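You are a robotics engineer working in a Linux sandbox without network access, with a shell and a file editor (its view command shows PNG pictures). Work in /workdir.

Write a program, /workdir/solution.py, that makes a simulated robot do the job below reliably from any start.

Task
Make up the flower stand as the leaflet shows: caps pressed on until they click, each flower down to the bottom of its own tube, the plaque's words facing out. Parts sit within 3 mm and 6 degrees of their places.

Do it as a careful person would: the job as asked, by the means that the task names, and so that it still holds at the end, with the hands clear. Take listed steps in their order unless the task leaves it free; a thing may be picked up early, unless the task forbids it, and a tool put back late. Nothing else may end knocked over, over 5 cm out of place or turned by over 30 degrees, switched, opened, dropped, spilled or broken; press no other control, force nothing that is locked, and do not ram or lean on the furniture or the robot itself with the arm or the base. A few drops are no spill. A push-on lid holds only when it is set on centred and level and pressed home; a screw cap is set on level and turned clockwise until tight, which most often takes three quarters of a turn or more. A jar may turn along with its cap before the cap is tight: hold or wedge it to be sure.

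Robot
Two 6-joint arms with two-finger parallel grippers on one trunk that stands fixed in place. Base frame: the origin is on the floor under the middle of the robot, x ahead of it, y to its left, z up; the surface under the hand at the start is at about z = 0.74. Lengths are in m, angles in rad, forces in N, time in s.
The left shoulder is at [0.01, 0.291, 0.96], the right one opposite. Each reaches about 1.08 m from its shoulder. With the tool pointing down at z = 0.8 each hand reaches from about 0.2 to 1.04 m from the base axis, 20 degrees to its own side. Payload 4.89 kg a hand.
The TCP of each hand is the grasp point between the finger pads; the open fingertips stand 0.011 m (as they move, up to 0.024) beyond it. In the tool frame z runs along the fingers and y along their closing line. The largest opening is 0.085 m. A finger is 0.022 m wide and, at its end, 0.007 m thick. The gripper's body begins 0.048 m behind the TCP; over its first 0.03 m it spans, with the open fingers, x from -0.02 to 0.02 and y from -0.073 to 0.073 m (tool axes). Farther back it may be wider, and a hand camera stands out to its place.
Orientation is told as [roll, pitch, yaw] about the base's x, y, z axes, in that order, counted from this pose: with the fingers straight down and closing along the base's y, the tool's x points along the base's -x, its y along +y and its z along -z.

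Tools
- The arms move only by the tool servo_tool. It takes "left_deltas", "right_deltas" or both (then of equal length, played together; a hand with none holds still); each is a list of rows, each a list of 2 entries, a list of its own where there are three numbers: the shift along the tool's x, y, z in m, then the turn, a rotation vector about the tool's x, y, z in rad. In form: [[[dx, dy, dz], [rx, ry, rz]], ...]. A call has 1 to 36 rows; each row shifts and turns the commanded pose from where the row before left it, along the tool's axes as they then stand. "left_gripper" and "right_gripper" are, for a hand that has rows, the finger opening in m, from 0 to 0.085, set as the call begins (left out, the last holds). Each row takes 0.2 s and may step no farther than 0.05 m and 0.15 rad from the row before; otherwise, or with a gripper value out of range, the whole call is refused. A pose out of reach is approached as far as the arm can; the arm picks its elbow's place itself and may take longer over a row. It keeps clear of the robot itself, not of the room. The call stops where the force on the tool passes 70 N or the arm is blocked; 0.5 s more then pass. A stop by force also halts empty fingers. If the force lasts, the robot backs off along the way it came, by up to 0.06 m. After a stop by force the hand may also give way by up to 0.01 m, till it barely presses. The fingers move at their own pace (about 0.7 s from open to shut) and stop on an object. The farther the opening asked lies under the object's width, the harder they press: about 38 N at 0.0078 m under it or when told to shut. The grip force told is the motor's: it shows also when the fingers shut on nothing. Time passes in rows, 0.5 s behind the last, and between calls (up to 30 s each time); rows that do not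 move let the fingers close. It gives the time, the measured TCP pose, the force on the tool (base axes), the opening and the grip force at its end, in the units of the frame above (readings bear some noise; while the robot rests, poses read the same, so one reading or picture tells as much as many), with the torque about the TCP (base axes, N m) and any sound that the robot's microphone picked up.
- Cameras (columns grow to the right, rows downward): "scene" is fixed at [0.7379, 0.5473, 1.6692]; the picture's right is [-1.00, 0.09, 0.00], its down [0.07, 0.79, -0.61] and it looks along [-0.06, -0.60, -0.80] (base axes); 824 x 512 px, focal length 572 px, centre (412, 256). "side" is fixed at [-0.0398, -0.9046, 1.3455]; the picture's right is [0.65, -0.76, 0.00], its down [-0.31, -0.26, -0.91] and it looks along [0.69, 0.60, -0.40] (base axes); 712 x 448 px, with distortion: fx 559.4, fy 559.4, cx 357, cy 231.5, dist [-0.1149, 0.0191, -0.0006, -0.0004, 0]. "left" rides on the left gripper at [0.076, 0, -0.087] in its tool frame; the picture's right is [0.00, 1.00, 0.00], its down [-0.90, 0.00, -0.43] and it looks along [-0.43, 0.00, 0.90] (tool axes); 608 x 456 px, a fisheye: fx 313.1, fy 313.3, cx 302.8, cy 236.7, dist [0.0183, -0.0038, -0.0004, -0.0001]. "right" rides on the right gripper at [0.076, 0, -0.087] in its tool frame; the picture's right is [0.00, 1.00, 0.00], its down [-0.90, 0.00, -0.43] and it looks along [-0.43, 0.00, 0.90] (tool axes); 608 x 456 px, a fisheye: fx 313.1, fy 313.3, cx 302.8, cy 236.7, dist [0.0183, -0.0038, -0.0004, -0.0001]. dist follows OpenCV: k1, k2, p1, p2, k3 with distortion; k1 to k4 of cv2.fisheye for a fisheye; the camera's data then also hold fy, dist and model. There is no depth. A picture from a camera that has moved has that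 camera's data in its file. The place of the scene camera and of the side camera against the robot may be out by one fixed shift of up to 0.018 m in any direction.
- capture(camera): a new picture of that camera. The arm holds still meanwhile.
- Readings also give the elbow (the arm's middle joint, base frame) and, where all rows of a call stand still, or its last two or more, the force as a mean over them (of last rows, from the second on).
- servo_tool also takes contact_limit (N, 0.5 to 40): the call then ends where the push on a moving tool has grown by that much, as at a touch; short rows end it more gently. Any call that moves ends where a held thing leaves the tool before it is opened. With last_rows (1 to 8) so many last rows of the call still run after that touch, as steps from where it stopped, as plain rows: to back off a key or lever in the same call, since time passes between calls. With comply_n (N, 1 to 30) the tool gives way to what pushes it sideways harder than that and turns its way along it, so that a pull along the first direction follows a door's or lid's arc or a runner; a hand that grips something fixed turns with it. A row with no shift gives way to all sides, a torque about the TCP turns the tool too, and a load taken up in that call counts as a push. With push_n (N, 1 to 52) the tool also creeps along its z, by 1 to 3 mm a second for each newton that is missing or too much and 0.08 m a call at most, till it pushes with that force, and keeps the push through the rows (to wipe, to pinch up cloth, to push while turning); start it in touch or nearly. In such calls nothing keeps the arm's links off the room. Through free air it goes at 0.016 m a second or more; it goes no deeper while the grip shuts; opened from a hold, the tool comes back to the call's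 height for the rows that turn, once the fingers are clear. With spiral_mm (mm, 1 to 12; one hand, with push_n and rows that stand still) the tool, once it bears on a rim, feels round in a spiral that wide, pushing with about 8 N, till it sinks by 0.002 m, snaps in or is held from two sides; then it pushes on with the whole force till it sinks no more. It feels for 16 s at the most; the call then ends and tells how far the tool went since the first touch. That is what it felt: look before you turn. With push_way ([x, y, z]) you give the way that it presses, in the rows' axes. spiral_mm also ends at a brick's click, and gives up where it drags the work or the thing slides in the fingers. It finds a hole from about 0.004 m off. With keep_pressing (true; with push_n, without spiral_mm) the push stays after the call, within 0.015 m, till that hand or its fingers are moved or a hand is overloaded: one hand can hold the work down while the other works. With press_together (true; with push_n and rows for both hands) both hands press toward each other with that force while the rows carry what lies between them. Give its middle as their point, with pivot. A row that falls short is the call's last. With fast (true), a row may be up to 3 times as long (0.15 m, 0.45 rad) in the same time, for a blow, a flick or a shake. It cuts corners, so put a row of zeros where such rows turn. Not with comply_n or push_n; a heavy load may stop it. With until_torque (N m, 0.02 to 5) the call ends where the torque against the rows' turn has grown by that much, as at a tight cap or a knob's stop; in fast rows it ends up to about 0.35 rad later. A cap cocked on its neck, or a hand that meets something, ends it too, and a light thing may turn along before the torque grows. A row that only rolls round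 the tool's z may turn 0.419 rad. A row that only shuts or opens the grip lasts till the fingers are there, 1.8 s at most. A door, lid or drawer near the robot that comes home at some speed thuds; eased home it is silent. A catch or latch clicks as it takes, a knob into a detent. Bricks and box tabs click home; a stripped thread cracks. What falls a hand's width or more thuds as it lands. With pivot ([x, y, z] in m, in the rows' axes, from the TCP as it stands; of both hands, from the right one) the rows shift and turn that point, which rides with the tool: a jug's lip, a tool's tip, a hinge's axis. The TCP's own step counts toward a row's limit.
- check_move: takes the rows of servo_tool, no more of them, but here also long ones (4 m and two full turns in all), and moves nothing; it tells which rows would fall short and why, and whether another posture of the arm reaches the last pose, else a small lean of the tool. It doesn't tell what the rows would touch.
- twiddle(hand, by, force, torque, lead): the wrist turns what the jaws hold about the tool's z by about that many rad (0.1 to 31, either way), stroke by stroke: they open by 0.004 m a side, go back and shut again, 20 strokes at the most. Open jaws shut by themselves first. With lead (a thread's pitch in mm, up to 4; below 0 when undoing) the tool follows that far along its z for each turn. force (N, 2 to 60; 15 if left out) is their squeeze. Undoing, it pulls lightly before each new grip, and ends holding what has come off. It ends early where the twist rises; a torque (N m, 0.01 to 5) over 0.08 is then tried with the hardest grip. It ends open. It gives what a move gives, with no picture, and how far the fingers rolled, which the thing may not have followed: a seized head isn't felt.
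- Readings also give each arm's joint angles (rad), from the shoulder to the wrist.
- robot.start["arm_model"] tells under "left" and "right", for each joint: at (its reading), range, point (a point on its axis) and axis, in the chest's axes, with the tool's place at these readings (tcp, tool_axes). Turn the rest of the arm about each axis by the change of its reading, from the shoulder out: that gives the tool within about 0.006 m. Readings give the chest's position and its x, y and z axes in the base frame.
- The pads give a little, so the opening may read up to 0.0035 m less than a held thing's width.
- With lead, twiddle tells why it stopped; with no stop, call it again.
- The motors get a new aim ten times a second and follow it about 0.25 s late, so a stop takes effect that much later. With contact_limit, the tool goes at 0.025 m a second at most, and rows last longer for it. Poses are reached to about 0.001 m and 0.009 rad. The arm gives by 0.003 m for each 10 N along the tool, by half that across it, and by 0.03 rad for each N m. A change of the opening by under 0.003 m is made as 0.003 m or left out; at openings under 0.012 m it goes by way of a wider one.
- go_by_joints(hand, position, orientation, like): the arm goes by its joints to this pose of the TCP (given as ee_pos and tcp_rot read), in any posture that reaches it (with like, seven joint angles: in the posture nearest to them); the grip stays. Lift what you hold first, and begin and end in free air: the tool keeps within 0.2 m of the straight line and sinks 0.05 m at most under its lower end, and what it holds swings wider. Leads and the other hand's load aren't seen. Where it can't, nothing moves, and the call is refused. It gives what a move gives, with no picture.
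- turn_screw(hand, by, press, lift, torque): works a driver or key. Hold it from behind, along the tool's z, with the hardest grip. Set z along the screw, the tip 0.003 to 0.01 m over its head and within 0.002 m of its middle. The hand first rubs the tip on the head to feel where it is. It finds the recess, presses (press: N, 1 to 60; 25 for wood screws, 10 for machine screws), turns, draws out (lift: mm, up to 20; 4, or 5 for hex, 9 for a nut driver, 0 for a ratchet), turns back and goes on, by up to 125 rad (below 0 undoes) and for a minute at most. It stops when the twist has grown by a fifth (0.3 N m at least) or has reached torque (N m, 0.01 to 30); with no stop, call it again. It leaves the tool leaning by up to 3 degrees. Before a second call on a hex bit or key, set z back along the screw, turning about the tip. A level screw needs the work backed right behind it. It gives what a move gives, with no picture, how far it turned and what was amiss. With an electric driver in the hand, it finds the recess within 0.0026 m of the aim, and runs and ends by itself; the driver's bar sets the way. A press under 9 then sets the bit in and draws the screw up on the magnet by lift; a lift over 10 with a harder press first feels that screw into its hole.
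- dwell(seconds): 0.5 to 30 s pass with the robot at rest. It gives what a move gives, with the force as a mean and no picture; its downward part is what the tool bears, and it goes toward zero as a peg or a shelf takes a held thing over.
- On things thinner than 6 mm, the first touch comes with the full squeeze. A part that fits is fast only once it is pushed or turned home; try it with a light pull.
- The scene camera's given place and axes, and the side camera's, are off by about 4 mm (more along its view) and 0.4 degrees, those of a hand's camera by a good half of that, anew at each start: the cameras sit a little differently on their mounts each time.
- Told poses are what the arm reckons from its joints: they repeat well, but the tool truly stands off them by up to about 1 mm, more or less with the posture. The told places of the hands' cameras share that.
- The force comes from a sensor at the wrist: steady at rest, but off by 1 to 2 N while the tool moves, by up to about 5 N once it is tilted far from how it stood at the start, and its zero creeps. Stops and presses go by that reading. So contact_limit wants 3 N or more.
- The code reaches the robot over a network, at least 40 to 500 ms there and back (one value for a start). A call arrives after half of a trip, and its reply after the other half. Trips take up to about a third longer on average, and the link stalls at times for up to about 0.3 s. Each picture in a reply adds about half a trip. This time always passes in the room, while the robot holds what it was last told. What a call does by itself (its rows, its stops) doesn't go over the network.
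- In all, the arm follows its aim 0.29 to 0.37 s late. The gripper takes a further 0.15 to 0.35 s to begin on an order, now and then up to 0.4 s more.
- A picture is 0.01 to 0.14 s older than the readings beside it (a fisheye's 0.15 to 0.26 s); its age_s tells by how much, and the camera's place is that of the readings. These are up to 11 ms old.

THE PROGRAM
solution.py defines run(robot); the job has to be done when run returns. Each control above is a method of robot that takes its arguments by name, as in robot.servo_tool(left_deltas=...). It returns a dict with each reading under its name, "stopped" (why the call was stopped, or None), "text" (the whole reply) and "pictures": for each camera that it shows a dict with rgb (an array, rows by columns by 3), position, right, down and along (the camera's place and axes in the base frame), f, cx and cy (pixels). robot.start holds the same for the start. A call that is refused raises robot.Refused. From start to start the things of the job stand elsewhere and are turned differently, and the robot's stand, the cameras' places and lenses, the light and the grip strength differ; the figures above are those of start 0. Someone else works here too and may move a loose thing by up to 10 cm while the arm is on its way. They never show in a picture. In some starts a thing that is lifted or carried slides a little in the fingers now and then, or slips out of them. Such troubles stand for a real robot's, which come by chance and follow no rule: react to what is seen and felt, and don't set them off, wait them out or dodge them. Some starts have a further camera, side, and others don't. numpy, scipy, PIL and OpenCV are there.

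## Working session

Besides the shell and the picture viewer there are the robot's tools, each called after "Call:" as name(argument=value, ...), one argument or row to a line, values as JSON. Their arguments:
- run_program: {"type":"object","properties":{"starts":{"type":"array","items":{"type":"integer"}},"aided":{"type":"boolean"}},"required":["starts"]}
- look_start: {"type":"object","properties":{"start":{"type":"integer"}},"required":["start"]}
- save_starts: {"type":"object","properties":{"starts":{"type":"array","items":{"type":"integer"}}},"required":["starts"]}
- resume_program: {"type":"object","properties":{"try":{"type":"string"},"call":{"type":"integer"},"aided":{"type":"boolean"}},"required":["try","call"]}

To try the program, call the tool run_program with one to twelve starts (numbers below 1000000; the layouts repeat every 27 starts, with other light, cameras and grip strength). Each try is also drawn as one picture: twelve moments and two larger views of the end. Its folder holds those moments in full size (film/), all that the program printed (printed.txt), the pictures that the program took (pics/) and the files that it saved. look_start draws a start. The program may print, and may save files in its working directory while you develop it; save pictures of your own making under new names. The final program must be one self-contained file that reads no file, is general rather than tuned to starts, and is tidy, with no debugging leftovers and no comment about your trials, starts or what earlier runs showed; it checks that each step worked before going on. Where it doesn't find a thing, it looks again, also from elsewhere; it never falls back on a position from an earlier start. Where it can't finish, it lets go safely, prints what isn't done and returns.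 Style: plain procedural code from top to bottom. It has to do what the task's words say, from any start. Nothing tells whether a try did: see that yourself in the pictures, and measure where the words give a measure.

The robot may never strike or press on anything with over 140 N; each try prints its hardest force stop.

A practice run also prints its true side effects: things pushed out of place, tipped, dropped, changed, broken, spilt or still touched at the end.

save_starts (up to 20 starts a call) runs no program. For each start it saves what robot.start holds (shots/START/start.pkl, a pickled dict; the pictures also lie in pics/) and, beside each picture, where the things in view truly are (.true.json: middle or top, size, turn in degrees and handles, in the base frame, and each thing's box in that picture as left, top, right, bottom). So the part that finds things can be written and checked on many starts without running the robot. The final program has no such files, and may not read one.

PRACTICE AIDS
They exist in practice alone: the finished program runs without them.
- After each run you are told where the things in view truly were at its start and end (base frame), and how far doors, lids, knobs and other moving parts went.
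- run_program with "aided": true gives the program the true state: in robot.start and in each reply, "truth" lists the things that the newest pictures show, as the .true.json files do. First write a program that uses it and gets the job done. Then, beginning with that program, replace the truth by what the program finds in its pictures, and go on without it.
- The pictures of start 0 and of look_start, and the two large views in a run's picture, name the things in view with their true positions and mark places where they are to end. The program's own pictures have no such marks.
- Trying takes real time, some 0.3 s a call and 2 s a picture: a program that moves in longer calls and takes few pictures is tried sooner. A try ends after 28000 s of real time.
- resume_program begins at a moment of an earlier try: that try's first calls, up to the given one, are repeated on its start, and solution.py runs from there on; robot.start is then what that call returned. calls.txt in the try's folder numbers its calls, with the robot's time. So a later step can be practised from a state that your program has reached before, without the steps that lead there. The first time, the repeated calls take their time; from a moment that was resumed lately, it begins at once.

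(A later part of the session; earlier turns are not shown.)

```bash
cd /workdir; cat src/f_stock.py src/g_plan.py
```

```text
# ------------------------------------------------------------------ taking stock

def sweep_table():
    """Pictures of the whole table from both hands."""
    for hand in HANDS:
        if S['things']:
            park(hand)
        open_wide(hand)
    spots = [(0.44, 0.47, 0.0), (0.65, 0.49, 0.0), (0.84, 0.48, 0.1), (0.81, 0.17, 0.1), (0.63, 0.16, 0.0), (0.44, 0.16, 0.0)]
    views = []
    for x, y, lean in spots:
        goals = {hand: tool_pose((x, y * SIDE[hand], 1.07), 0.0, lean) for hand in HANDS}
        play({hand: sweep(hand, S['aim'][hand], T) + [T] for hand, T in goals.items()})
        views += [look(hand) for hand in HANDS]
    return views


def words_seen(T, views):
    """How much the views speak for the words on the plaque's front at this pose: red lines on cream, not bare wood."""
    x, z = np.meshgrid(np.arange(-0.026, 0.026, 0.001), np.arange(-0.008, 0.02, 0.0005))
    face, total = apply(T, np.stack([x, np.full_like(x, -0.0015), z], -1)), 0.0
    for view in views:
        facing = unit(T[:3, 3] - camera_pose(view)[:3, 3]) @ T[:3, 1]
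        if facing > 0.15 and shows(view, 'usable', face).all():
            red, green, blue = np.log(light_at(view, project(view, face)).mean(1) + 0.01).T
            total += facing * (np.ptp(red + blue - 2 * green) + 0.5 - np.median(red - blue))
    return total


def facing_front(T, views):
    """The plaque's pose, turned so that its front is the face with the words."""
    return max((T, T @ turn(z=np.pi)), key=lambda P: words_seen(P, views))


def locate_base(views, known):
    """The base's pose, or None. It is sought at its place among the known things and anywhere; a bare base both ways round."""
    guesses = [thing['T'] for thing in known if thing['kind'] == 'base']
    fitted = [dict(thing, T=inv(guesses[0]) @ thing['T']) for thing in known if thing['slot'] is not None]
    T = search('base', *resting_poses('base')[0], np.random.default_rng(0))[1]
    near = [] if T is None else nearest_views(views, T[:3, 3], 6)
    if near:
        T = fit('base', T, near, freedom('base', 0.005, 0.1), (10, 6, 4), ())[0]
        ways = [P for P in (T, T @ turn(z=np.pi)) if not fitted or P[:3, 0] @ guesses[0][:3, 0] > 0]
        guesses += [P @ shift(x, y) for P in ways for x in (0, -0.01, 0.01, -0.02, 0.02) for y in (0, -0.008)]
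    best = (0.45, None)
    for T in guesses:
        near = nearest_views(views, T[:3, 3], 6)
        if near and (best[0] < 0.8 or not known):
            solids = solids_of([dict(thing, T=T @ thing['T']) for thing in fitted])
            T, support = fit('base', T, near, freedom('base', 0.004, 0.03), (), (8, 5, 3, 2), solids)
            best = max(best, (support, T), key=lambda item: item[0])
    print('  base found', round(best[0], 2))
    return best[1]


def list_leaflet(T, views):
    """Lists the leaflet, which stands on its level foot near the pose T, and what is behind it."""
    (rest, height), = resting_poses('leaflet')
    for _ in range(3):
        T = fit('leaflet', T, views, freedom('leaflet', 0.004, 0.01), (), (8, 4, 2))[0]
        foot = apply(T, (0, 0, -0.157))
        T = at_height(frame(foot, UP, np.cross(UP, T[:3, 0])) @ rest @ shift(z=0.157), TABLE + height)
    account_for('leaflet', T)
    account_for('backdrop', frame(foot, UP, EX))


def list_fixtures(views):
    """Lists the leaflet, the base, and the parts that are fitted to the base."""
    known = S['things']
    S['things'] = loose('leaflet')
    tally(views)
    leaflet = S['things'].pop()['T'] if S['things'] else find('leaflet', views)
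    if leaflet is not None:
        list_leaflet(leaflet, views)
    base = locate_base(views, known)
    if base is None:
        S['things'] = known or S['things']
        gather_obstacles()
        raise Trouble('the base was not found')
    old = next((thing['T'] for thing in known if thing['kind'] == 'base'), base)
    account_for('base', base)
    for thing in known:
        if thing['slot'] is not None:
            account_for(thing['kind'], base @ inv(old) @ thing['T'], thing['slot'])


def missing(kind):
    """How many parts of a kind are not on the list."""
    return sum(entry[0] == kind for entry in SLOTS) - sum(thing['kind'] == kind for thing in S['things'])


def take_stock(views):
    """Lists all that the views show."""
    list_fixtures(views)
    S['views'] = views
    for kind in PARTS:
        for _ in range(missing(kind)):
            T = find('holder', views) if kind == 'plaque' else None
            if T is not None:
                account_for('block', T)
            else:
                T = find(kind, views)
            if T is None:
                break
            account_for(kind, facing_front(T, views) if kind == 'plaque' else T)
    print('  missing', [kind for kind in PARTS if missing(kind)])
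    gather_obstacles()


def views_of_base(hand):
    """Pictures of the base from nearby, with the wrist turned three ways."""
    views = []
    park(OTHER[hand])
    for yaw in (-1.6, 0.0, 1.6):
        poses = [tool_pose(base_pose()[:3, 3] + (-back, 0.02 * SIDE[hand], up), yaw)
                 for up in (0.16, 0.2, 0.26) for back in (0.0, 0.04, 0.08)]
        T = next((T for T in poses if ease(hand, T) > 0.2 and room_gap(hand, T) > 0.018), None)
        if T is not None:
            travel(hand, T)
            views.append(look(hand))
    return views


def views_from_elsewhere(views):
    """Pictures of the places that the sweep shows badly: the far side of the table, behind the leaflet and round the base."""
    targets = [np.array([0.95, y, TABLE]) for y in (-0.55, -0.3, 0.3, 0.55)] + [apply(base_pose(), (0, y, -0.024)) for y in (-0.07, 0.07)]
    targets += [apply(thing['T'], (x, 0.1, 0)) for thing in loose('backdrop') for x in (-0.2, 0.2)]
    screens, more = solids_of(S['things']), []
    for target in sorted(targets * 2, key=lambda spot: (spot[1] > 0, abs(spot[1]))):
        sights = np.array([unit(camera_pose(view)[:3, 3] - target) for view in nearest_views(views + more, target, 8)] + [UP])

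        def rate(eye):
            sight = eye - target
            return 3 * norm(sight) + 2 * (sights @ unit(sight)).max() + 9 * hidden(eye, target[None] + 0.02 * UP, screens)[0]

        hand = 'left' if target[1] > 0 else 'right'
        park(OTHER[hand])
        path = viewpoint(hand, target, rate, (0.26, 0.33))
        if path:
            move(hand, path)
            more.append(look(hand))
    return more


def survey():
    """Looks the table over and lists what is on it. The first time, it also finds how the cameras sit."""
    views = sweep_table()
    if not S['calibrated']:
        list_fixtures(views)
        calibrate(views, base_pose())
        take_stock(views)
        views += views_of_base('left') + views_of_base('right')
        calibrate(views, base_pose())
        S['calibrated'] = True
    take_stock(views)
    if any(missing(kind) for kind in PARTS):
        take_stock(views + views_from_elsewhere(views))


def shift_stand(base):
    """Takes the base, and all that is fitted to it, to be at a new pose."""
    change = base @ inv(base_pose())
    for thing in S['things']:
        if thing['kind'] == 'base' or thing['slot'] is not None:
            thing['T'] = change @ thing['T']


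def find_base_again(hand):
    """Looks for the base round its last place with one hand, while the other holds a part."""
    views = []
    for dx, dy in ((-0.08, -0.1), (0.04, -0.1), (0.04, 0.1), (-0.08, 0.1)):
        T = raised(hand, tool_pose(base_pose()[:3, 3] + (dx, dy, 0)), 1.06)
        path = route(hand, T) if arms_gap(hand, T) > 0 else None
        if path:
            move(hand, path)
            views.append(look(hand))
    known = {key: S[key] for key in ('things', 'empty', 'seen')}
    S['things'] = loose('leaflet')
    tally(views)
    base = locate_base(views, known['things'])
    S.update(known)
    if base is None:
        raise Trouble('the base was not found')
    shift_stand(base)
    gather_obstacles()


# ------------------------------------------------------------------ choosing a hold

def pinch(kind, width):
    """The opening at which the fingers come to rest on a part; a cap gives."""
    return 0.018 if kind == 'cap' else width


def pinches(kind):
    """Where a part may be pinched: the closing direction, the width, the place, how far the fingertips pass it,
    the tool's angles to the part's axis in degrees, and a cost."""
    if kind in FLOWERS:
        stem, neck, _, width = FLOWERS[kind]
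        ways = [(EY, 0.005, z * UP, 0.008, range(45, 160, 15), 0.2 + 3 * (stem - z)) for z in (0.02, 0.05, 0.08, 0.11)]
        for lean in range(50, 80, 5):
            slope, half = math.tan(math.radians(90 - lean)), 0.012 / math.sin(math.radians(lean))
            highest = min(neck - half - slope * width / 2 - 0.003, stem - half - 0.003)
            ways += [(EY, 0.005, (highest - back) * UP, 0.008, [lean], 0.0) for back in (0.0, 0.012, 0.026)]
        return ways
    return {'post': [(EX, 0.018, 0.014 * UP, 0.012, range(-90, 91, 15), 0.0), (EY, 0.048, 0.012 * UP, 0.012, range(-90, 91, 15), 0.15)],
            'plaque': [(EY, 0.003, 0.015 * UP, 0.011, range(-30, 31, 10), 0.0)],
            'rail': [(EY, 0.048, x * EX, 0.0045, range(-30, 31, 10), 8 * x) for x in (0.0, 0.031, 0.062)],
            'tube': [(EY, 0.025, 0.044 * UP, 0.011, range(-60, 61, 15), 0.0), (EY, 0.025, 0.02 * UP, 0.008, range(45, 140, 15), 0.2),
                     (EY, 0.025, -0.02 * UP, 0.008, range(45, 140, 15), 0.2)],
            'cap': [(EY, 0.031, 0 * UP, 0.0055, range(-180, 180, 15), 0.0)]}[kind]


def holds(kind):
    """Ways to hold a part: the tool's pose in the part's frame, the width between the fingers, and a cost."""
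    out = []
    for (closing, width, place, depth, leans, cost), side in itertools.product(pinches(kind), (1, -1)):
        palm = hand_boxes(width)[[2, 3, 6, 7, 8, 9, 10]]
        for lean in np.radians(leans):
            G = frame(place, -turn(*closing * lean)[:3, 2], side * closing) @ shift(z=depth - fingertip(pinch(kind, width)))
            if box_distance(apply(inv(G), SHAPES[kind]['skin']), palm).min() > 0.0015:
                out.append((G, width, cost))
    return out


def between_pads(thing, T, width):
    """Whether the pads, short of their rims, would close on the thing with the tool at T."""
    tip = fingertip(pinch(thing['kind'], width))
    space = np.array([[(-0.009, -width / 2 - 0.001, tip - 0.03), (0.009, width / 2 + 0.001, tip - 0.003)]])
    return box_distance(apply(inv(T) @ thing['T'], SHAPES[thing['kind']]['skin']), space).min() < 0


def ranked(hand, poses, steepest):
    """The poses that the arm reaches, each with a cost, the cheapest first."""
    out = []
    for T in poses[-poses[:, 2, 2] > math.cos(steepest)]:
        comfort = ease(hand, T)
        if comfort > 0.05:
            out.append((angle(T[:3, 2], -UP) ** 2 + 0.5 * (1 - comfort) ** 2 + 0.02 * abs(arm_solution(hand, T)[0][5]), T))
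    return sorted(out, key=lambda item: item[0])


def clearest(hand, choices, openings, rise, aslant=False):
    """The best of the ranked poses once the room round the open fingers counts: cost, pose, opening and the way out.

    The way out is upward or, where aslant allows it, back along the fingers.
    """
    best = (np.inf, None, None, None)
    for cost, T in choices:
        if cost >= best[0]:
            break
        for width in np.minimum(openings, WIDE) if arm_gap(hand, T) > 0.002 else ():
            boxes = hand_boxes(width)
            gap = min(solid_gap(T, boxes), lowest(T, boxes[8:]) - TABLE - 0.005)
            for way in (UP, -T[:3, 2])[:1 + aslant] if gap > 0.0015 else ():
                total = cost + 0.6 * max(0.0, 1 - gap / 0.012) ** 2 + 10 * (min(openings[0], WIDE) - width) + 0.3 * (way is not UP)
                out = [shift(*share * rise * way) @ T for share in (0.25, 0.5, 1.0)]
                if (total < best[0] and ease(hand, out[-1]) > 0 and all(solid_gap(P, boxes) > 0.0015 for P in out)
                        and arms_gap(hand, out[-1], rest_pose(OTHER[hand])) > 0.02):
                    best = (total, T, width, way)
    return best


def free_places(kind):
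    """Poses in which a part may be laid down where the table is clear and in easy reach."""
    spots = np.array([(x, y, TABLE + 0.01) for x in np.arange(0.38, 0.8, 0.03) for y in np.arange(-0.5, 0.5, 0.03)])
    room = S['obstacles'].query(spots)[0]
    merit = np.minimum(room, 0.15) - 0.1 * np.abs(spots[:, 0] - 0.55) - 0.05 * np.abs(spots[:, 1])
    middle, poses = SHAPES[kind]['skin'].mean(0) * (kind not in FLOWERS) + 0.1 * UP * (kind in FLOWERS), []
    for _ in range(4):
        spot = spots[np.argmax(merit)]
        merit[norm(spots - spot) < 0.16] = -1
        for (rest, height), yaw in itertools.product(laying_poses(kind), np.arange(8) * np.pi / 4):
            T = turn(z=yaw) @ rest
            T = placed(T, np.r_[spot[:2] - apply(T, middle)[:2], TABLE + height])
            if solid_gap(T, SHAPES[kind]['boxes']) > 0.015:
                poses.append(T)
    return np.array(poses).reshape(-1, 4, 4)


def laying_poses(kind):
    """The ways in which a part is laid down. A cap that is let go on its rim, well tilted, drops the right way up."""
    if kind in FLOWERS:
        _, neck, length, width = FLOWERS[kind]
        return [(turn(y=np.pi / 2 - width / (neck + length)), 0.003)]
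    if kind == 'cap':
        return [(np.eye(4), 0.007), (turn(y=0.7), 0.016)]
    return resting_poses(kind)[{'post': np.s_[:2], 'tube': np.s_[1:]}.get(kind, np.s_[:1])]


def shortfall(kind, G):
    """How far over its seat a part must be let go for the fingers to clear the cap; a flower slides down the rest."""
    return max(0.0, FLOWER_DEPTH + 0.003 - lowest(G, hand_boxes(0.005)[[0, 4]])) if kind in FLOWERS else 0.0


def puts_for(hand, kind, G, slot, places):
    """The ranked tool poses that bring a part, held by G, into its slot, or else to one of the places."""
    alike = np.array(SHAPES[kind]['alike'])
    if slot is None:
        return ranked(hand, (places[:, None] @ alike @ G).reshape(-1, 4, 4), 1.25 if kind == 'cap' else 1.0)
    short = shortfall(kind, G)
    puts = ranked(hand, shift(z=short) @ seat(slot) @ alike @ G, 0.6 if kind == 'cap' else 1.4)
    return [(cost + 25 * short, T) for cost, T in puts if short < 0.036]


def best_put(hand, kind, puts, width, slot):
    if slot is None:
        puts = [(cost, T) for cost, T in puts if lowest(T, hand_boxes(pinch(kind, width))[[0, 4]]) > TABLE - 0.003]
    return clearest(hand, puts, [width + 0.012], 0.03 if slot is None else SLOTS[slot][2] + 0.02)[:2]


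def repeats(hand, T):
    """How often a pick like this one has been repeated in the work on the present slot."""
    return max(0, sum(other == hand and norm((P - T)[:3, 3]) < 0.03 and P[:3, 1] @ T[:3, 1] > 0.9 for other, P in S['tried']) - 1)


def plan_move(thing, slot, hands=HANDS):
    """The best hand and hold for taking a thing into a slot, or with no slot to a free place; None if there is none."""
    kind, alike = thing['kind'], np.array(SHAPES[thing['kind']]['alike'])
    gather_obstacles()
    places = free_places(kind) if slot is None else None
    gather_obstacles(thing)
    options = []
    for G, width, cost in holds(kind):
        tips = hand_boxes(pinch(kind, width))[[0, 4]]
        poses = [shift(z=max(0.0, TABLE + 0.0015 - lowest(T, tips))) @ T for T in thing['T'] @ alike @ G if T[2, 2] < -0.25]
        poses = np.array([T for T in poses if between_pads(thing, T, width)]).reshape(-1, 4, 4)
        for hand in hands:
            picks = sorted(((price + 0.3 * repeats(hand, T), T) for price, T in ranked(hand, poses, 1.3)), key=lambda item: item[0])
            puts = puts_for(hand, kind, G, slot, places) if picks else []
            if puts:
                options.append((cost + picks[0][0] + puts[0][0], cost, hand, width, picks, puts))
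    best = None
    for bound, cost, hand, width, picks, puts in sorted(options, key=lambda option: option[0]):
        if best and bound >= best['cost']:
            break
        pick_cost, pick, wide, way = clearest(hand, picks, [width + 0.024, width + 0.014, width + 0.007], 0.05, kind in (*FLOWERS, 'cap'))
        cost += pick_cost + (best_put(hand, kind, puts, width, slot)[0] if pick is not None else 0.0)
        if cost < (best['cost'] if best else np.inf):
            best = dict(cost=cost, hand=hand, pick=pick, width=width, opening=wide, way=way)
    gather_obstacles()
    return best


def plan_put(hand, slot):
    """The tool pose that brings the held part into a slot, or with no slot to a free place; None if there is none."""
    kind, in_hand, width = (S['held'][hand][key] for key in ('kind', 'in_hand', 'width'))
    puts = puts_for(hand, kind, inv(in_hand), slot, free_places(kind) if slot is None else None)
    return best_put(hand, kind, puts, width, slot)[1]
```

```bash
cd /workdir; sed -n 1,330p src/h_handle.py
```

```text
# ------------------------------------------------------------------ picking up and putting down

def inspect(hand, thing, pick):
    """Looks at a thing from three places over the pick pose and fits its pose anew."""
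    kind, views = thing['kind'], []
    for sideways in ((0.06, 0.04), (-0.06, -0.04), (0.0,)):
        poses = [raised(hand, shift(*way * distance + pick[:3, 1] * y) @ pick, 0.0)
                 for way in (UP, -pick[:3, 2]) for distance in (0.07, 0.1, 0.14) for y in sideways]
        T = next((T for T in poses if ease(hand, T) > 0 and min(room_gap(hand, T), room_to_grip(T)) > 0.012), None)
        if T is not None:
            travel(hand, T)
            open_wide(hand)
            views.append(look(hand))
    if not views:
        raise Trouble('no room to look at the %s' % kind)
    others = solids_of([other for other in S['things'] if other is not thing])
    rough = () if kind in ('plaque', 'tube') else (10, 5)
    T, support = fit(kind, thing['T'], views, freedom(kind, 0.002, 0.03), rough, (4, 2.5, 1.5), others)
    print('  look', kind, round(support, 2), (np.array(apart(T, thing['T'])) * 1000).round(1))
    if support < 0.4 or apart(T, thing['T'])[0] > 0.02:
        raise Trouble('the %s is not where it was seen' % kind)
    thing['T'] = facing_front(T, S['views'] + views) if kind == 'plaque' else level_frame(kind, T)
    for view in views:
        carve(view, 0.18)


def grip_is_right(hand, kind, width):
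    """Whether the fingers have come to rest on a part of this width."""
    over = opening(hand) - pinch(kind, width)
    if kind in FLOWERS:
        return -0.0025 < over < 0.002 and reading(hand, 'gripper_force') > 2
    return -0.004 < over < (0.016 if kind == 'cap' else 0.003) and opening(hand) > 0.001


def still_held(hand):
    held = S['held'][hand]
    return bool(held) and grip_is_right(hand, held['kind'], held['width'])


def squared(kind, in_hand):
    """A part's pose in the tool's frame once the pads have turned and centred it between them."""
    closing = in_hand[1, :3]
    face = unit(closing * (1, 1, 0)) if SHAPES[kind]['barrel'] else np.round(closing)
    spot = apply(inv(in_hand), (0, 0, 0.015))
    spot = spot * UP if SHAPES[kind]['barrel'] else spot - face * (spot @ face)
    in_hand = shift(*apply(in_hand, spot) * (1, 0, 1)) @ swing(in_hand[:3, :3] @ face, EY) @ placed(in_hand, np.zeros(3)) @ shift(*-spot)
    return frame(in_hand[:3, 3], in_hand[:3, 2], EY) if SHAPES[kind]['barrel'] else in_hand


def close_on(hand, kind, width):
    """Closes the fingers on a part; tells whether they have it."""
    if kind not in FLOWERS:
        set_grip(hand, 0.0)
        return grip_is_right(hand, kind, width)
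    for stage in STEM_GRIP[opening(hand) < STEM_GRIP[0] + 0.005:]:
        if reading(hand, 'gripper_force') > 3 and opening(hand) > 0.0065:
            return False
        set_grip(hand, stage)
    play({hand: [S['aim'][hand]] * 2})
    return grip_is_right(hand, kind, width)


def still_there(hand, thing):
    """Whether one more picture shows a thing at its listed place."""
    kind, view = thing['kind'], look(hand)
    others = solids_of([other for other in S['things'] if other is not thing])
    shown = len(find_edges(view, SHAPES[kind], thing['T'], 3, False, others))
    support = fit(kind, thing['T'], [view], freedom(kind, 0.001, 0.01), (), (6, 4, 2.5), others)[1]
    print('  there', shown, round(support, 2))
    return shown < 20 or support > (0.55 if kind == 'rail' else 0.3)


def reach_for(hand, thing, plan):
    """Brings the open fingers round a thing and closes them. Tells whether they have it; if not, they draw back."""
    kind, pick, way = thing['kind'], plan['pick'], plan['way']
    print('  plan', hand, round(plan['cost'], 2), pick[:3, 3].round(3), round(np.degrees(angle(pick[:3, 2], -UP))), round(plan['opening'], 3), way.round(1))
    before = shift(*0.04 * way) @ pick
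    if kind in FLOWERS:
        set_grip(hand, 0.0)  # from shut, the fingers go to small openings most exactly
    set_grip(hand, plan['opening'])
    travel(hand, before)
    settle(hand, before, np.zeros(3), 0.0008)
    if feel(hand, ((pick - measured(hand))[:3, 3] @ way) * way, 5, 0.005):
        play({hand: [shift(*0.001 * way) @ S['aim'][hand]]})
    if (measured(hand) - pick)[:3, 3] @ way < 0.004 and still_there(hand, thing):
        taken = close_on(hand, kind, plan['width'])
        print('  grip', round(opening(hand) * 1000, 1), reading(hand, 'gripper_force'))
        if taken:
            return True
        set_grip(hand, plan['opening'])
    straight(hand, before)
    return False


def lift(hand):
    """Lifts what was just taken: straight up, unless the leaflet or the arm's reach is in the way. Tells whether it came free."""
    path = steps(S['aim'][hand], shift(z=0.05) @ S['aim'][hand], 0.005)
    swept = np.vstack([apply(P, box_points(boxes, 0.01)) for T in path[2:] for P, boxes in robot_solids(hand, T)])
    if ease(hand, path[-1]) < -0.1 or any(box_distance(apply(inv(T), swept), boxes).min() < 0.002 for T, boxes in solids_of(loose('leaflet'))):
        path = climb_out(hand, path[0])
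        print('  climb', len(path))
    return not play({hand: path}, contact_limit=10)


def pick_up(thing, plan, slot):
    """Looks at a thing closely, takes it and lifts it. Gives the hand."""
    kind, hand = thing['kind'], plan['hand']
    park(OTHER[hand])
    for _ in range(3):
        S['tried'].append((hand, plan['pick']))
        inspect(hand, thing, plan['pick'])
        plan = plan_move(thing, slot, [hand]) or plan_move(thing, None, [hand])
        if not plan:
            raise Trouble('no way to take hold of the %s' % kind)
        if reach_for(hand, thing, plan):
            break
    else:
        raise Trouble('the %s is not in the fingers' % kind)
    in_hand = squared(kind, inv(measured(hand)) @ thing['T'])
    S['held'][hand] = dict(kind=kind, in_hand=in_hand, as_taken=in_hand, width=plan['width'])
    drop_from_list(thing)
    gather_obstacles()
    if not lift(hand):
        let_go(hand)
        raise Trouble('the %s does not come free' % kind)
    if not still_held(hand):
        raise Trouble('the %s has left the fingers' % kind)
    return hand


def holder():
    return next((hand for hand in HANDS if S['held'][hand]), None)


def part_pose(hand):
    return measured(hand) @ S['held'][hand]['in_hand']


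def let_go(hand):
    """Opens the fingers a little and draws the hand back."""
    width = S['held'][hand]['width']
    S['held'][hand] = None
    set_grip(hand, min(WIDE, width + 0.012))
    straight(hand, S['aim'][hand] @ shift(z=-0.045), 0.012)


def put_down(hand):
    """Lays the held part down on a free piece of the table."""
    kind = S['held'][hand]['kind']
    put = plan_put(hand, None)
    if put is None:
        raise Trouble('no place to put the %s down' % kind)
    print('  put down', put[:3, 3].round(3), round(np.degrees(angle(put[:3, 2], -UP))))
    travel(hand, shift(z=0.03) @ put)
    feel(hand, -0.03 * UP, 3)
    T = part_pose(hand)
    let_go(hand)
    if kind == 'cap':
        T = shift(*T[:2, 3], TABLE + 0.007)
    account_for(kind, T)
    gather_obstacles()


def distance_from(thing, T, boxes):
    return box_distance(apply(inv(T) @ thing['T'], SHAPES[thing['kind']]['skin']), boxes).min()


def make_room(T, boxes, reach, spare):
    """Sets aside the nearest loose part within reach of the posed boxes, but none of the kind spare. Tells whether it did."""
    things = [thing for kind in PARTS if kind not in ('tube', 'plaque', spare) for thing in loose(kind)]
    for thing in sorted(things, key=lambda thing: distance_from(thing, T, boxes)):
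        plan = plan_move(thing, None) if distance_from(thing, T, boxes) < reach else None
        if plan:
            print('  aside', thing['kind'])
            put_down(pick_up(thing, plan, None))
            return True
    return False


def set_out():
    """Lays down anew, in the open, the parts that would be hard to get at once the stand is in the way."""
    for kind, slot in {entry[0]: slot for slot, entry in enumerate(SLOTS)}.items():
        for thing in loose(kind) if kind in ('rail', 'cap', *FLOWERS) else ():
            listed = S['things']
            S['things'] = listed + [dict(kind=SLOTS[k][0], T=seat(k), slot=k) for k in range(slot)]
            later = plan_move(thing, None)
            S['things'] = listed
            now = None if later and later['cost'] < 0.5 else plan_move(thing, None)
            if now and (not later or later['cost'] > now['cost'] + 0.4):
                print('  early', kind, round(now['cost'], 2), later and round(later['cost'], 2))
                put_down(pick_up(thing, now, None))


def best_plan(kind, slot):
    """The loose part of a kind that is best taken next, with its plan; one that lies on the stand comes first."""
    plans = [(thing, plan) for thing in loose(kind) if (plan := plan_move(thing, slot))]
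    return min(plans, key=lambda item: item[1]['cost'] - 9 * (distance_from(item[0], base_pose(), ENVELOPE) < 0.004), default=None)


def fetch(slot):
    """Takes a part for the slot in a hold that lets it go in. What is in the way, or lies badly, is laid down anew first."""
    kind, relaid = SLOTS[slot][0], False
    for _ in range(7):
        if not loose(kind):
            raise Trouble('no loose %s was found' % kind)
        if make_room(base_pose(), ENVELOPE, 0.004, kind):
            continue
        goal, choice = slot, best_plan(kind, slot)
        if not choice:
            if relaid and make_room(base_pose(), ENVELOPE, 0.07, kind):
                continue
            goal, choice = None, best_plan(kind, None)
        if not choice:
            if any(make_room(thing['T'], SHAPES[kind]['boxes'], 0.06, kind) for thing in loose(kind)):
                continue
            raise Trouble('no way to take hold of the %s' % kind)
        doubtful = kind == 'cap' and choice[0]['T'][2, 3] > TABLE + 0.011
        hand = pick_up(*choice, goal)
        if not doubtful and plan_put(hand, slot) is not None:
            return hand
        put_down(hand)
        relaid = True
    raise Trouble('no hold was found that lets the %s go in' % kind)


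# ------------------------------------------------------------------ measuring a part over its place

def mate_of(slot):
    """The fitted part that the part for this slot goes into, unless that is the base."""
    kind, place = SLOTS[slot][:2]
    wanted = {'tube': 'rail', 'cap': 'tube', **dict.fromkeys(FLOWERS, 'cap')}.get(kind)
    return next((in_slot(k) for k, entry in enumerate(SLOTS) if entry[0] == wanted and entry[1][0] in (place[0], 0)), None)


def leading_end(kind):
    """The middle of the end that goes in first, in the frame of the part as it is to stand."""
    return SHAPES[kind]['boxes'][:, 0, 2].min() * UP


def nearest_alike(kind, goal, T):
    """Of the poses that look like goal, the one nearest to T."""
    if SHAPES[kind]['barrel']:
        return placed(swing(T[:3, 2], goal[:3, 2]) @ T, goal[:3, 3])
    return min((goal @ F for F in SHAPES[kind]['alike']), key=lambda G: apart(G, T)[1])


def standing(leave_out=None):
    return solids_of([thing for thing in S['things'] if thing['kind'] != 'base' and thing is not leave_out])


def views_on_base(part):
    """A picture from each hand, with its pose set right by what it shows of the base; none if the base has gone.

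    The stand is taken to be where the hand that holds a part sees it.
    """
    views = [look(hand) for hand in HANDS]
    seen = {view['hand']: fit('base', base_pose(), [view], [0.0015] * 3 + [0.002, 0.002, 0.01], (), (6, 3, 2, 1.5), standing() + part)
            for view in views}
    print('  base', [(round(s, 2), ((T - base_pose())[:3, 3] * 1000).round(1).tolist()) for T, s in seen.values()])
    judge = holder() if holder() and seen[holder()][1] > 0.6 else max(HANDS, key=lambda hand: seen[hand][1])
    best, support = seen[judge]
    if support < 0.5:
        return []
    if judge == holder() or apart(best, base_pose())[0] > 0.003 or apart(best, base_pose())[1] > 0.01:
        shift_stand(frame(np.r_[best[:2, 3], base_pose()[2, 3]], UP, best[:3, 1]))
    return [dict(view, tool=base_pose() @ inv(T) @ view['tool']) if support > 0.4 else view
            for view, (T, support) in zip(views, seen.values())]


def watch(hand, target, level, solids, ahead=()):
    """Brings a hand's camera to where it sees a place past the solids, looking as nearly along level as it can."""
    level = unit(level * (1, 1, 0))
    spots = target + 0.012 * np.array([UP, 2 * UP, UP + np.cross(level, UP), UP - np.cross(level, UP), 0.3 * UP])

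    def rate(eye):
        sight = eye - target
        return (3 * norm(sight) + 1.5 * (1 - abs(unit(sight) @ level)) ** 2
                + hidden(eye, spots + 0.028 * unit(sight), solids).mean())

    path = viewpoint(hand, target, rate, (0.18, 0.22, 0.27, 0.33), ahead)
    if path is None:
        print('  no watcher')
    else:
        move(hand, path)
        if room_to_grip(path[-1]) > 0.012 and arms_gap(hand, path[-1]) > 0.04:
            open_wide(hand)


def bloom_offset(kind, T, views):
    """How much higher than in the pose T the pictures show a flower's head; None if they do not show it."""
    head = SHAPES[kind]['boxes'][2]
    points = box_points(head[None], 0.004, False)
    points = apply(T, points[norm((points - head.mean(0)) / (head[1] - head[0])) < 0.52])
    views = [view for view in views if shows(view, 'usable', points).mean() > 0.8]
    heights = np.arange(-0.03, 0.12, 0.002)
    shares = sum(shows(view, kind, points + heights[:, None, None] * UP).mean(1) for view in views)
    if not views or shares.max() < 0.3 * len(views):
        return None
    print('  bloom', len(views), round(shares.max() / len(views), 2), round(1000 * heights[shares > 0.9 * shares.max()].mean(), 1))
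    return heights[shares > 0.9 * shares.max()].mean()


def fit_in_hand(hand, views):
    """Fits the held part's pose to the views. The pads leave it free only to slide and to pivot between them."""
    held, tool = S['held'][hand], measured(hand)
    kind, closing = held['kind'], np.abs(held['in_hand'][1, :3]) > 0.7
    sigma = np.r_[np.where(closing, 0.001, 0.003), np.where(closing, 0.05, 0.008)]
    sigma[5] = 1e-6 if SHAPES[kind]['barrel'] else sigma[5]
    rough = () if kind in ('plaque', 'tube') else (14, 7)

    def fitted(in_hand):
        return fit(kind, tool @ in_hand, views, sigma, rough, (5, 3, 2, 1.5), standing())

    guess = tool @ held['in_hand']
    T, support = fitted(held['as_taken'])
    if kind == 'rail':
        spans, enough = (np.arange(-0.104, 0.11, 0.008), (0,), (0, -0.1, 0.1)), 0.72
    else:
        spans, enough = ((0, -0.006, 0.006), (0, 0.006, 0.012), (0, -0.1, 0.1, -0.2, 0.2)), 0.62
    slides = [shift(z=z + 0.015) @ turn(y=pivot) @ shift(x, 0, -0.015) for x, z, pivot in itertools.product(*spans)]
    for others, lead in (([np.eye(4)], 0.03), (slides, 0.08)):
        other, more = max((fitted(D @ held['in_hand']) for D in others), key=lambda item: item[1])
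        if more > support + lead:
            T, support = other, more
        if support > enough:
            break
    print('  measure', round(support, 2), (inv(guess) @ T)[:3, 3].round(4) * 1000, rotvec(inv(guess) @ T).round(4) * 1000)
    if support < 0.3:
```

```bash
cd /workdir; sed -n 330,640p src/h_handle.py; cat dev/debug.py
```

```text
    if support < 0.3:
        raise Trouble('the %s does not show in the fingers' % kind)
    held['in_hand'] = inv(tool) @ T


def measure(hand, slot):
    """Looks with both cameras at the held part over its place. Updates how it sits in the hand; gives its goal."""
    kind, mate = SLOTS[slot][0], mate_of(slot)
    if not still_held(hand):
        raise Trouble('the %s has left the fingers' % kind)
    part = [(part_pose(hand), SHAPES[kind]['boxes'])]
    views = views_on_base(part)
    if not views:
        raise Trouble('the base is not where it was')
    goal = seat(slot)
    if mate:
        guess = nearest_alike(mate['kind'], seat(mate['slot']), mate['T'])
        mate['T'], s = fit(mate['kind'], guess, views, freedom(mate['kind'], 0.001, 0.01), (), (4, 2.5, 1.5), standing(mate) + part)
        mouth = apply(mate['T'], (0, 0, SHAPES[mate['kind']]['boxes'][0, 1, 2]))
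        if kind == 'tube':
            mouth = apply(nearest_alike('rail', mate['T'], base_pose()), (SLOTS[slot][1][0], 0, 0))
        print('  mate', round(s, 2), ((mouth - goal[:3, 3]) * 1000).round(1).tolist()[:2])
        goal = placed(goal, np.r_[mouth[:2], goal[2, 3]])
    if kind != 'cap' or opening(hand) > 0.028:  # a squashed cap has not its own outline
        fit_in_hand(hand, views)
    return nearest_alike(kind, goal, part_pose(hand))


# ------------------------------------------------------------------ fitting a part into its place

def corner_first(hand, goal, across):
    """Starts the plaque into its slot: a corner dips in and slides to the slot's side and end; the rest follows."""
    in_hand = S['held'][hand]['in_hand']
    side = -np.sign(goal[:3, 1] @ (S['aim'][OTHER[hand]] - goal)[:3, 3])
    corner = np.array([-0.035, 0.0015 * side, -0.026])

    def pose(x, y, z, tip, lean):
        place = corner + np.array([x, side * y, z]) / 1000 + (0, across, HOLE_DEPTH)
        return goal @ shift(*place) @ turn(x=-side * lean) @ turn(y=-tip) @ shift(*-corner) @ inv(in_hand)

    settle(hand, pose(4, -1.4, 4, 0.09, 0.2), apply(in_hand, corner), 0.0004)
    feel(hand, -0.007 * UP, 3, 0.003)
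    z = np.clip(1000 * (apply(inv(goal) @ part_pose(hand), corner)[2] - corner[2] - HOLE_DEPTH) + 0.4, -1, 0)
    play({hand: [pose(4, y, z - 2, 0.09, 0.2) for y in (-1.4, -0.4, 0.6, 1.6, 2.6, 2.6)]
          + [pose(4, 2.6, z - 2 - 2.5 * share, 0.09, 0.2 - 0.2 * share) for share in np.r_[1:7, 6] / 6]
          + [pose(x, 0, z - 4.5, 0.09, 0) for x in (4, 2, 0, -1.8, -1.8)]
          + [pose(-1.8, 0, z - 4.5, tip, 0) for tip in (0.07, 0.05, 0.03, 0.015, 0, 0)] + [pose(0, 0, z - 5, 0, 0)]})


def lower(hand, goal, floor):
    """Lowers the held part until it bears or is at the height floor over its goal; tells whether it is in."""
    kind = S['held'][hand]['kind']
    well_in = 0.015 if kind in FLOWERS else 0.005 if kind == 'cap' else 0.008
    for step in range(3):
        touched = feel(hand, (goal[2, 3] + floor - part_pose(hand)[2, 3]) * UP, 7 if kind == 'plaque' or step else 4, 0.003)
        left = part_pose(hand)[2, 3] - goal[2, 3]
        print('  lower', touched, round(left * 1000, 1), reading(hand, 'force'), round(opening(hand) * 1000, 1))
        if not touched or S['clicked'] or left < (well_in if step or kind in ('cap', *FLOWERS) else 0.003):
            return True
        if kind in ('post', 'rail', 'tube') and well_in < left < 0.03 and step < 2:
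            play({hand: [S['aim'][hand]]}, push_n=6, spiral_mm=2, push_way=(-S['aim'][hand][2, :3]).tolist())
            print('  spiral', (S['reading']['stopped'] or '')[30:70])
        elif step or kind in FLOWERS:
            break
    return False


def hover(hand, T):
    """Takes the held part to a pose just over its place, minding a touch."""
    lifted = at_height(T, max(T[2, 3], S['aim'][hand][2, 3]))
    straight(hand, lifted, 0.01)
    if feel(hand, (T - lifted)[:3, 3], 5, 0.005):
        play({hand: [shift(z=0.004) @ S['aim'][hand]] * 2})


def insert(hand, slot):
    """Brings the held part over its place and lowers it in."""
    held = S['held'][hand]
    kind, _, depth = SLOTS[slot]
    put = plan_put(hand, slot)
    if put is None:
        raise Trouble('the %s cannot go in as it is held' % kind)
    short = shortfall(kind, inv(held['in_hand']))
    print('  put', round(np.degrees(angle(put[:3, 2], -UP))), round(short * 1000))
    travel(hand, shift(z=depth + 0.022 - short) @ put)
    mouth = seat(slot)[:3, 3] + leading_end(kind) + depth * UP
    watch(OTHER[hand], mouth, S['aim'][hand][:3, 1], robot_solids(hand, S['aim'][hand])[:1] + standing(),
          [put, shift(z=depth / 2) @ put, put @ shift(z=-0.045)])
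    goal = measure(hand, slot)
    hover(hand, shift(z=depth + 0.005) @ goal @ inv(held['in_hand']))
    ring = [(0.0008 * math.cos(a), 0.0008 * math.sin(a)) for a in np.arange(5) * 0.8 * np.pi]
    for k, (dx, dy) in enumerate([(0, 0), (0, 0)] + ring):
        goal = measure(hand, slot)
        above = shift(dx, dy, depth + 0.004) @ goal @ inv(held['in_hand'])
        S['begun'] = True
        if kind == 'plaque':
            corner_first(hand, goal, (0, -0.0012, 0.0012)[k % 3])
        else:
            spots = goal[:3, 3] + leading_end(kind) + {'tube': [0 * UP, 0.06 * UP], 'rail': np.outer(MORTISES, goal[:3, 0])}.get(kind, 0 * UP)
            settle(hand, above, apply(held['in_hand'] @ inv(goal), spots), 0.0006 if kind in ('rail', *FLOWERS) else 0.0003)
        if lower(hand, goal, shortfall(kind, inv(held['in_hand'])) if kind in FLOWERS else -0.003):
            if kind not in ('post', 'plaque') or abs(part_pose(hand)[2, 3] - goal[2, 3]) < 0.002:
                return
            if measure(hand, slot)[2, 3] > part_pose(hand)[2, 3] - 0.008:  # else it has only slid in the fingers
                return
        play({hand: [shift(z=0.002) @ S['aim'][hand]] * 2})
        if feel(hand, max(0.001, above[2, 3] + 0.001 - S['aim'][hand][2, 3]) * UP, 6, 0.005):
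            return  # it sticks in its hole, so it is pressed home rather than pulled out
    raise Trouble('the %s does not go in' % kind)


def press_on(kind, T):
    """Presses on top of a part with shut fingertips; on a cap harder each time, until it clicks."""
    forces = (25, 40, 52) if kind == 'cap' else (3,) if kind in FLOWERS else (12,)
    for x in (-0.121, 0.121) if kind == 'rail' else (0.0,):
        spot = apply(T, (x, 0, 0)) + (SHAPES[kind]['boxes'][:, 1, 2].max() + fingertip(0.0) + 0.015) * UP
        poses = np.array([placed(turn(z=k * np.pi / 2) @ base_pose() @ DOWNWARD, spot) for k in ((0, 2) if kind == 'rail' else range(4))])
        ways = {hand: clearest(hand, ranked(hand, poses, 0.1), [0.0], 0.03) for hand in HANDS}
        hand = min(HANDS, key=lambda hand: ways[hand][0] + 3 * norm(S['aim'][hand][:3, 3] - spot))
        above = ways[hand][1]
        if above is None:
            return
        travel(hand, above)
        set_grip(hand, 0.0)
        settle(hand, above, np.zeros(3), 0.0008)
        for force in forces:
            if force > 40:
                play({hand: [S['aim'][hand]] * 10}, push_n=force)
                S['aim'][hand] = at_height(above, measured(hand)[2, 3])
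            elif not feel(hand, (above[2, 3] - 0.045 - S['aim'][hand][2, 3]) * UP, force, 0.003):
                break
            print('  press', force, S['clicked'], round(1000 * (measured(hand)[2, 3] - above[2, 3]), 1))
            if S['clicked']:
                break
        straight(hand, above)


def find_at_seat(thing, slot):
    """Looks with both cameras for a part in its slot or a little over it. Gives its pose, or None."""
    kind, views = thing['kind'], views_on_base([])
    if not views:
        return None
    if kind in FLOWERS:
        offset = bloom_offset(kind, seat(slot), views)
        return None if offset is None else shift(z=offset * (offset > 0.008)) @ seat(slot)
    fits = [fit(kind, shift(z=z) @ seat(slot), views, freedom(kind, 0.002, 0.03), (), (4, 2, 1.5), standing(thing)) for z in (0, 0.006, 0.012)]
    T, support = max(fits, key=lambda item: item[1] + 0.1 * (item is fits[0]))
    print('  seated', [round(s, 2) for _, s in fits], ((T - seat(slot))[:3, 3] * 1000).round(1), round(np.degrees(angle(T[:3, 2], UP)), 1))
    if support < (0.45 if kind == 'tube' else 0.58):
        return None
    return facing_front(T, views) if kind == 'plaque' else T


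def lying_at(slot):
    """The loose parts of the slot's kind that are listed upright in it, or just over it."""
    kind, goal = SLOTS[slot][0], seat(slot)
    return [thing for thing in loose(kind) if norm((thing['T'] - goal)[:2, 3]) < 0.01 and abs(thing['T'][2, 2]) > 0.9
            and abs(thing['T'][2, 3] - goal[2, 3]) < 0.02]


def seated(slot, in_view):
    """Whether a part sits in its slot. One that stands proud, or a cap that has not clicked, is pressed home first."""
    kind = SLOTS[slot][0]
    thing = in_slot(slot) or next(iter(lying_at(slot)), None) or account_for(kind, seat(slot))
    fast = S['clicked'] or kind != 'cap'
    for k in range(4):
        gather_obstacles()
        top = apply(thing['T'], SHAPES[kind]['boxes'][-1].mean(0))
        for hand in HANDS if k or not in_view else ():
            watch(hand, top, (turn(z=0.8 * SIDE[hand] + 0.4 * k) @ base_pose())[:3, 1], standing(thing))
        T = find_at_seat(thing, slot)
        if T is not None:
            thing['T'] = T
            distance, tilt = apart(T, nearest_alike(kind, seat(slot), T))
            gather_obstacles()
            if distance < 0.0028 and T[2, 3] < seat(slot)[2, 3] + 0.0022 and tilt < 0.09 and fast:
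                thing['slot'] = slot
                break
            press_on(kind, T)
            fast = True
    S['begun'] = False
    return thing['slot'] == slot


def fill(slot):
    """Fits a part into a slot, fetching it unless a hand holds it already."""
    kind = SLOTS[slot][0]
    S['clicked'] = False
    if not holder() and lying_at(slot) and seated(slot, False):
        return
    hand = holder() or fetch(slot)
    insert(hand, slot)
    if kind == 'cap' and not S['clicked']:
        feel(hand, -0.016 * UP, 25, 0.002)
        print('  press', S['clicked'], reading(hand, 'force'))
    if kind in FLOWERS and (bloom_offset(kind, part_pose(hand), [look(OTHER[hand])]) or 0.0) > 0.015:
        raise Trouble('the %s has slid in the fingers' % kind)
    let_go(hand)
    if not seated(slot, True):
        raise Trouble('the %s does not sit in its place' % kind)


# ------------------------------------------------------------------ the job

def back_off(hand):
    """Lifts a hand clear of whatever it was at. A part that sticks, or a cap that has clicked, is left where it is."""
    held = S['held'][hand]
    if held and still_held(hand) and not S['clicked']:
        if room_gap(hand, S['aim'][hand]) > 0.01:
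            return
        play({hand: [shift(z=0.002) @ measured(hand)] * 2})
        if not feel(hand, (0.11 if held['kind'] in ('tube', *FLOWERS) else 0.04) * UP, 8, 0.005):
            return
    if held:
        S['held'][hand] = None
        set_grip(hand, min(WIDE, max(held['width'], opening(hand)) + 0.012))
    if S['things'] and (held or room_gap(hand, S['aim'][hand]) < 0.01):
        play({hand: [measured(hand) @ shift(z=-0.003)] * 2})
        feel(hand, -0.04 * S['aim'][hand][:3, 2], 10, 0.005)


def recover(slot, attempt):
    """Gets ready for another attempt: with the part kept in hand if that is likely to help, else from a new look at the table."""
    for hand in HANDS:
        back_off(hand)
    kind, hand = SLOTS[slot][0], holder()
    if hand and attempt % 3 and S['held'][hand]['kind'] == kind and (not S['begun'] or kind in ('tube', 'plaque')):
        park(hand)
        find_base_again(OTHER[hand])
    elif hand:
        S['begun'] = False
        put_down(hand)
        survey()
    elif not (S['begun'] and seated(slot, False)):
        survey()


def work_on(slot):
    """Tries until the slot is filled; tells whether it is."""
    S['tried'] = []
    for attempt in range(7):
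        try:
            if attempt or not loose('base'):
                recover(slot, attempt)
            if slot in (0, 2) and attempt < 4 and not holder():
                set_out()
            if not in_slot(slot):
                fill(slot)
            if SLOTS[slot][0] == 'tube' and SLOTS[slot + 1][0] == 'cap':
                seated(mate_of(slot)['slot'], False)  # the tubes may have drawn the rail up
            S['clicked'] = False
            return True
        except Trouble as trouble:
            print('TROUBLE', trouble)
    return False


def clear_hands():
    """Lays down what is still held and takes both hands to their resting places."""
    for hand in sorted(HANDS, key=lambda hand: not S['held'][hand]):
        try:
            if S['held'][hand]:
                back_off(hand)
            if S['held'][hand]:
                put_down(hand)
        except Trouble:
            drop_gently(hand)
        try:
            park(hand)
        except Trouble as trouble:
            print('Not done: parking, as', trouble)


def drop_gently(hand):
    """Lowers what a hand holds until it bears on something, and lets go there."""
    try:
        feel(hand, (TABLE - measured(hand)[2, 3]) * UP, 3, 0.005)
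        if S['held'][hand]:
            let_go(hand)
    except Trouble as trouble:
        print('Not done: letting go, as', trouble)


def prepare(robot):
    S.update(robot=robot, reading=robot.start, things=[], calibrated=False, begun=False, clicked=False, held=dict.fromkeys(HANDS),
             tints={hand: [] for hand in HANDS}, offsets={hand: [] for hand in HANDS}, mount={hand: np.eye(4) for hand in HANDS})
    S['aim'] = {hand: measured(hand) for hand in HANDS}


def run(robot):
    prepare(robot)
    for slot, (kind, _, _) in enumerate(SLOTS):
        if not work_on(slot):
            if kind not in FLOWERS:
                break
            clear_hands()
    if S['things']:
        clear_hands()
    left = [kind for slot, (kind, _, _) in enumerate(SLOTS) if not in_slot(slot)]
    print('Not done: ' + ', '.join(left) if left else 'The flower stand is made up.')


# ---- development only
import pickle, traceback, copy, builtins, glob as _glob, time as _time
_LOG = dict(views=[], fits=[], lines=[], snaps={}, calls=0)
_make_view, _fit, _run, _print, _fill, _prepare = make_view, fit, run, builtins.print, fill, prepare
_RESUME = None
def print(*a):
    _LOG['lines'].append(' '.join(str(x) for x in a).replace('np.float64', ''))
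def make_view(hand, picture, tool, solids):
    v = _make_view(hand, picture, tool, solids); v['id'] = len(_LOG['views'])
    _LOG['views'].append(dict(hand=hand, cam={k: x for k, x in picture.items() if k != 'rgb'}, tool=tool, solids=solids, tints=copy.deepcopy(S['tints'][hand][:12]), line=len(_LOG['lines'])))
    return v
def fit(kind, guess, views, sigma, rough=(), fine=(3, 2, 1.5), solids=()):
    T, s = _fit(kind, guess, views, sigma, rough, fine, solids)
    _LOG['fits'].append(dict(kind=kind, guess=guess, T=T, support=s, views=[(v['id'], v['tool']) for v in views], sigma=sigma, rough=rough, fine=fine, solids=solids, mount=dict(S['mount']), line=len(_LOG['lines'])))
    return T, s
def _snap():
    d = {k: v for k, v in S.items() if k not in ('robot', 'obstacles', 'votes', 'empty', 'seen', 'reading', 'views', 'dbg')}
    d = copy.deepcopy(d); d['reading'] = {k: v for k, v in S['reading'].items() if k != 'pictures'}
    d['empty'] = np.packbits(S['empty']); d['seen'] = np.packbits(S['seen'] > 1)
    return d
def fill(slot, *a):
    n = _LOG['calls']; _LOG['snaps'][n] = _snap()
    print('FILL', slot, SLOTS[slot][0], 'call', n, 't', round(S['reading']['time']))
    return _fill(slot, *a)
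class _Counted:
    def __init__(s, robot): s.r = robot; s.start = robot.start; s.Refused = robot.Refused
    def __getattr__(s, name):
        def call(**k):
            _LOG['calls'] += 1
            r = getattr(s.r, name)(**k)
            if name == 'servo_tool':
                _LOG.setdefault('moves', []).append(dict(call=_LOG['calls'], line=len(_LOG['lines']), rows={h: len(k.get(h + '_deltas', [])) for h in HANDS}, opts={a: b for a, b in k.items() if 'deltas' not in a}, aim=dict(S['aim']), r={a: b for a, b in r.items() if a != 'pictures'}))
            return r
        return call
def prepare(robot):
    if not _RESUME:
        return _prepare(robot)
    d = pickle.load(open(_glob.glob('/workdir/runs/' + _RESUME[0] + '*/log.pkl')[0], 'rb'))['snaps'][_RESUME[1]]
    S.update(d); n = np.prod(CELLS); _LOG['calls'] = _RESUME[1]
    S.update(robot=robot, views=[], empty=np.unpackbits(d['empty'])[:n].reshape(CELLS) > 0, seen=np.unpackbits(d['seen'])[:n].reshape(CELLS) * 2, votes={c: np.zeros(CELLS, np.uint8) for c in VOTED})
    gather_obstacles()
def run(robot):
    try:
        _run(_Counted(robot))
    except Exception:
        print('CRASH', traceback.format_exc()[-900:])
    _LOG['state'] = _snap() if 'empty' in S else None
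    pickle.dump(_LOG, open('log.pkl', 'wb'))
    open('log.txt', 'w').write('\n'.join('%d %s' % x for x in enumerate(_LOG['lines'])) + '\n')
    _print('placed', sum(t['slot'] is not None for t in S['things']), 'cpu', round(_time.process_time()), 'MB', __import__('resource').getrusage(0).ru_maxrss // 1024, '|', ' | '.join(l[:200] for l in _LOG['lines'] if l.startswith(('TROUBLE', 'CRASH', 'Not ', 'no click')))[:700])
```

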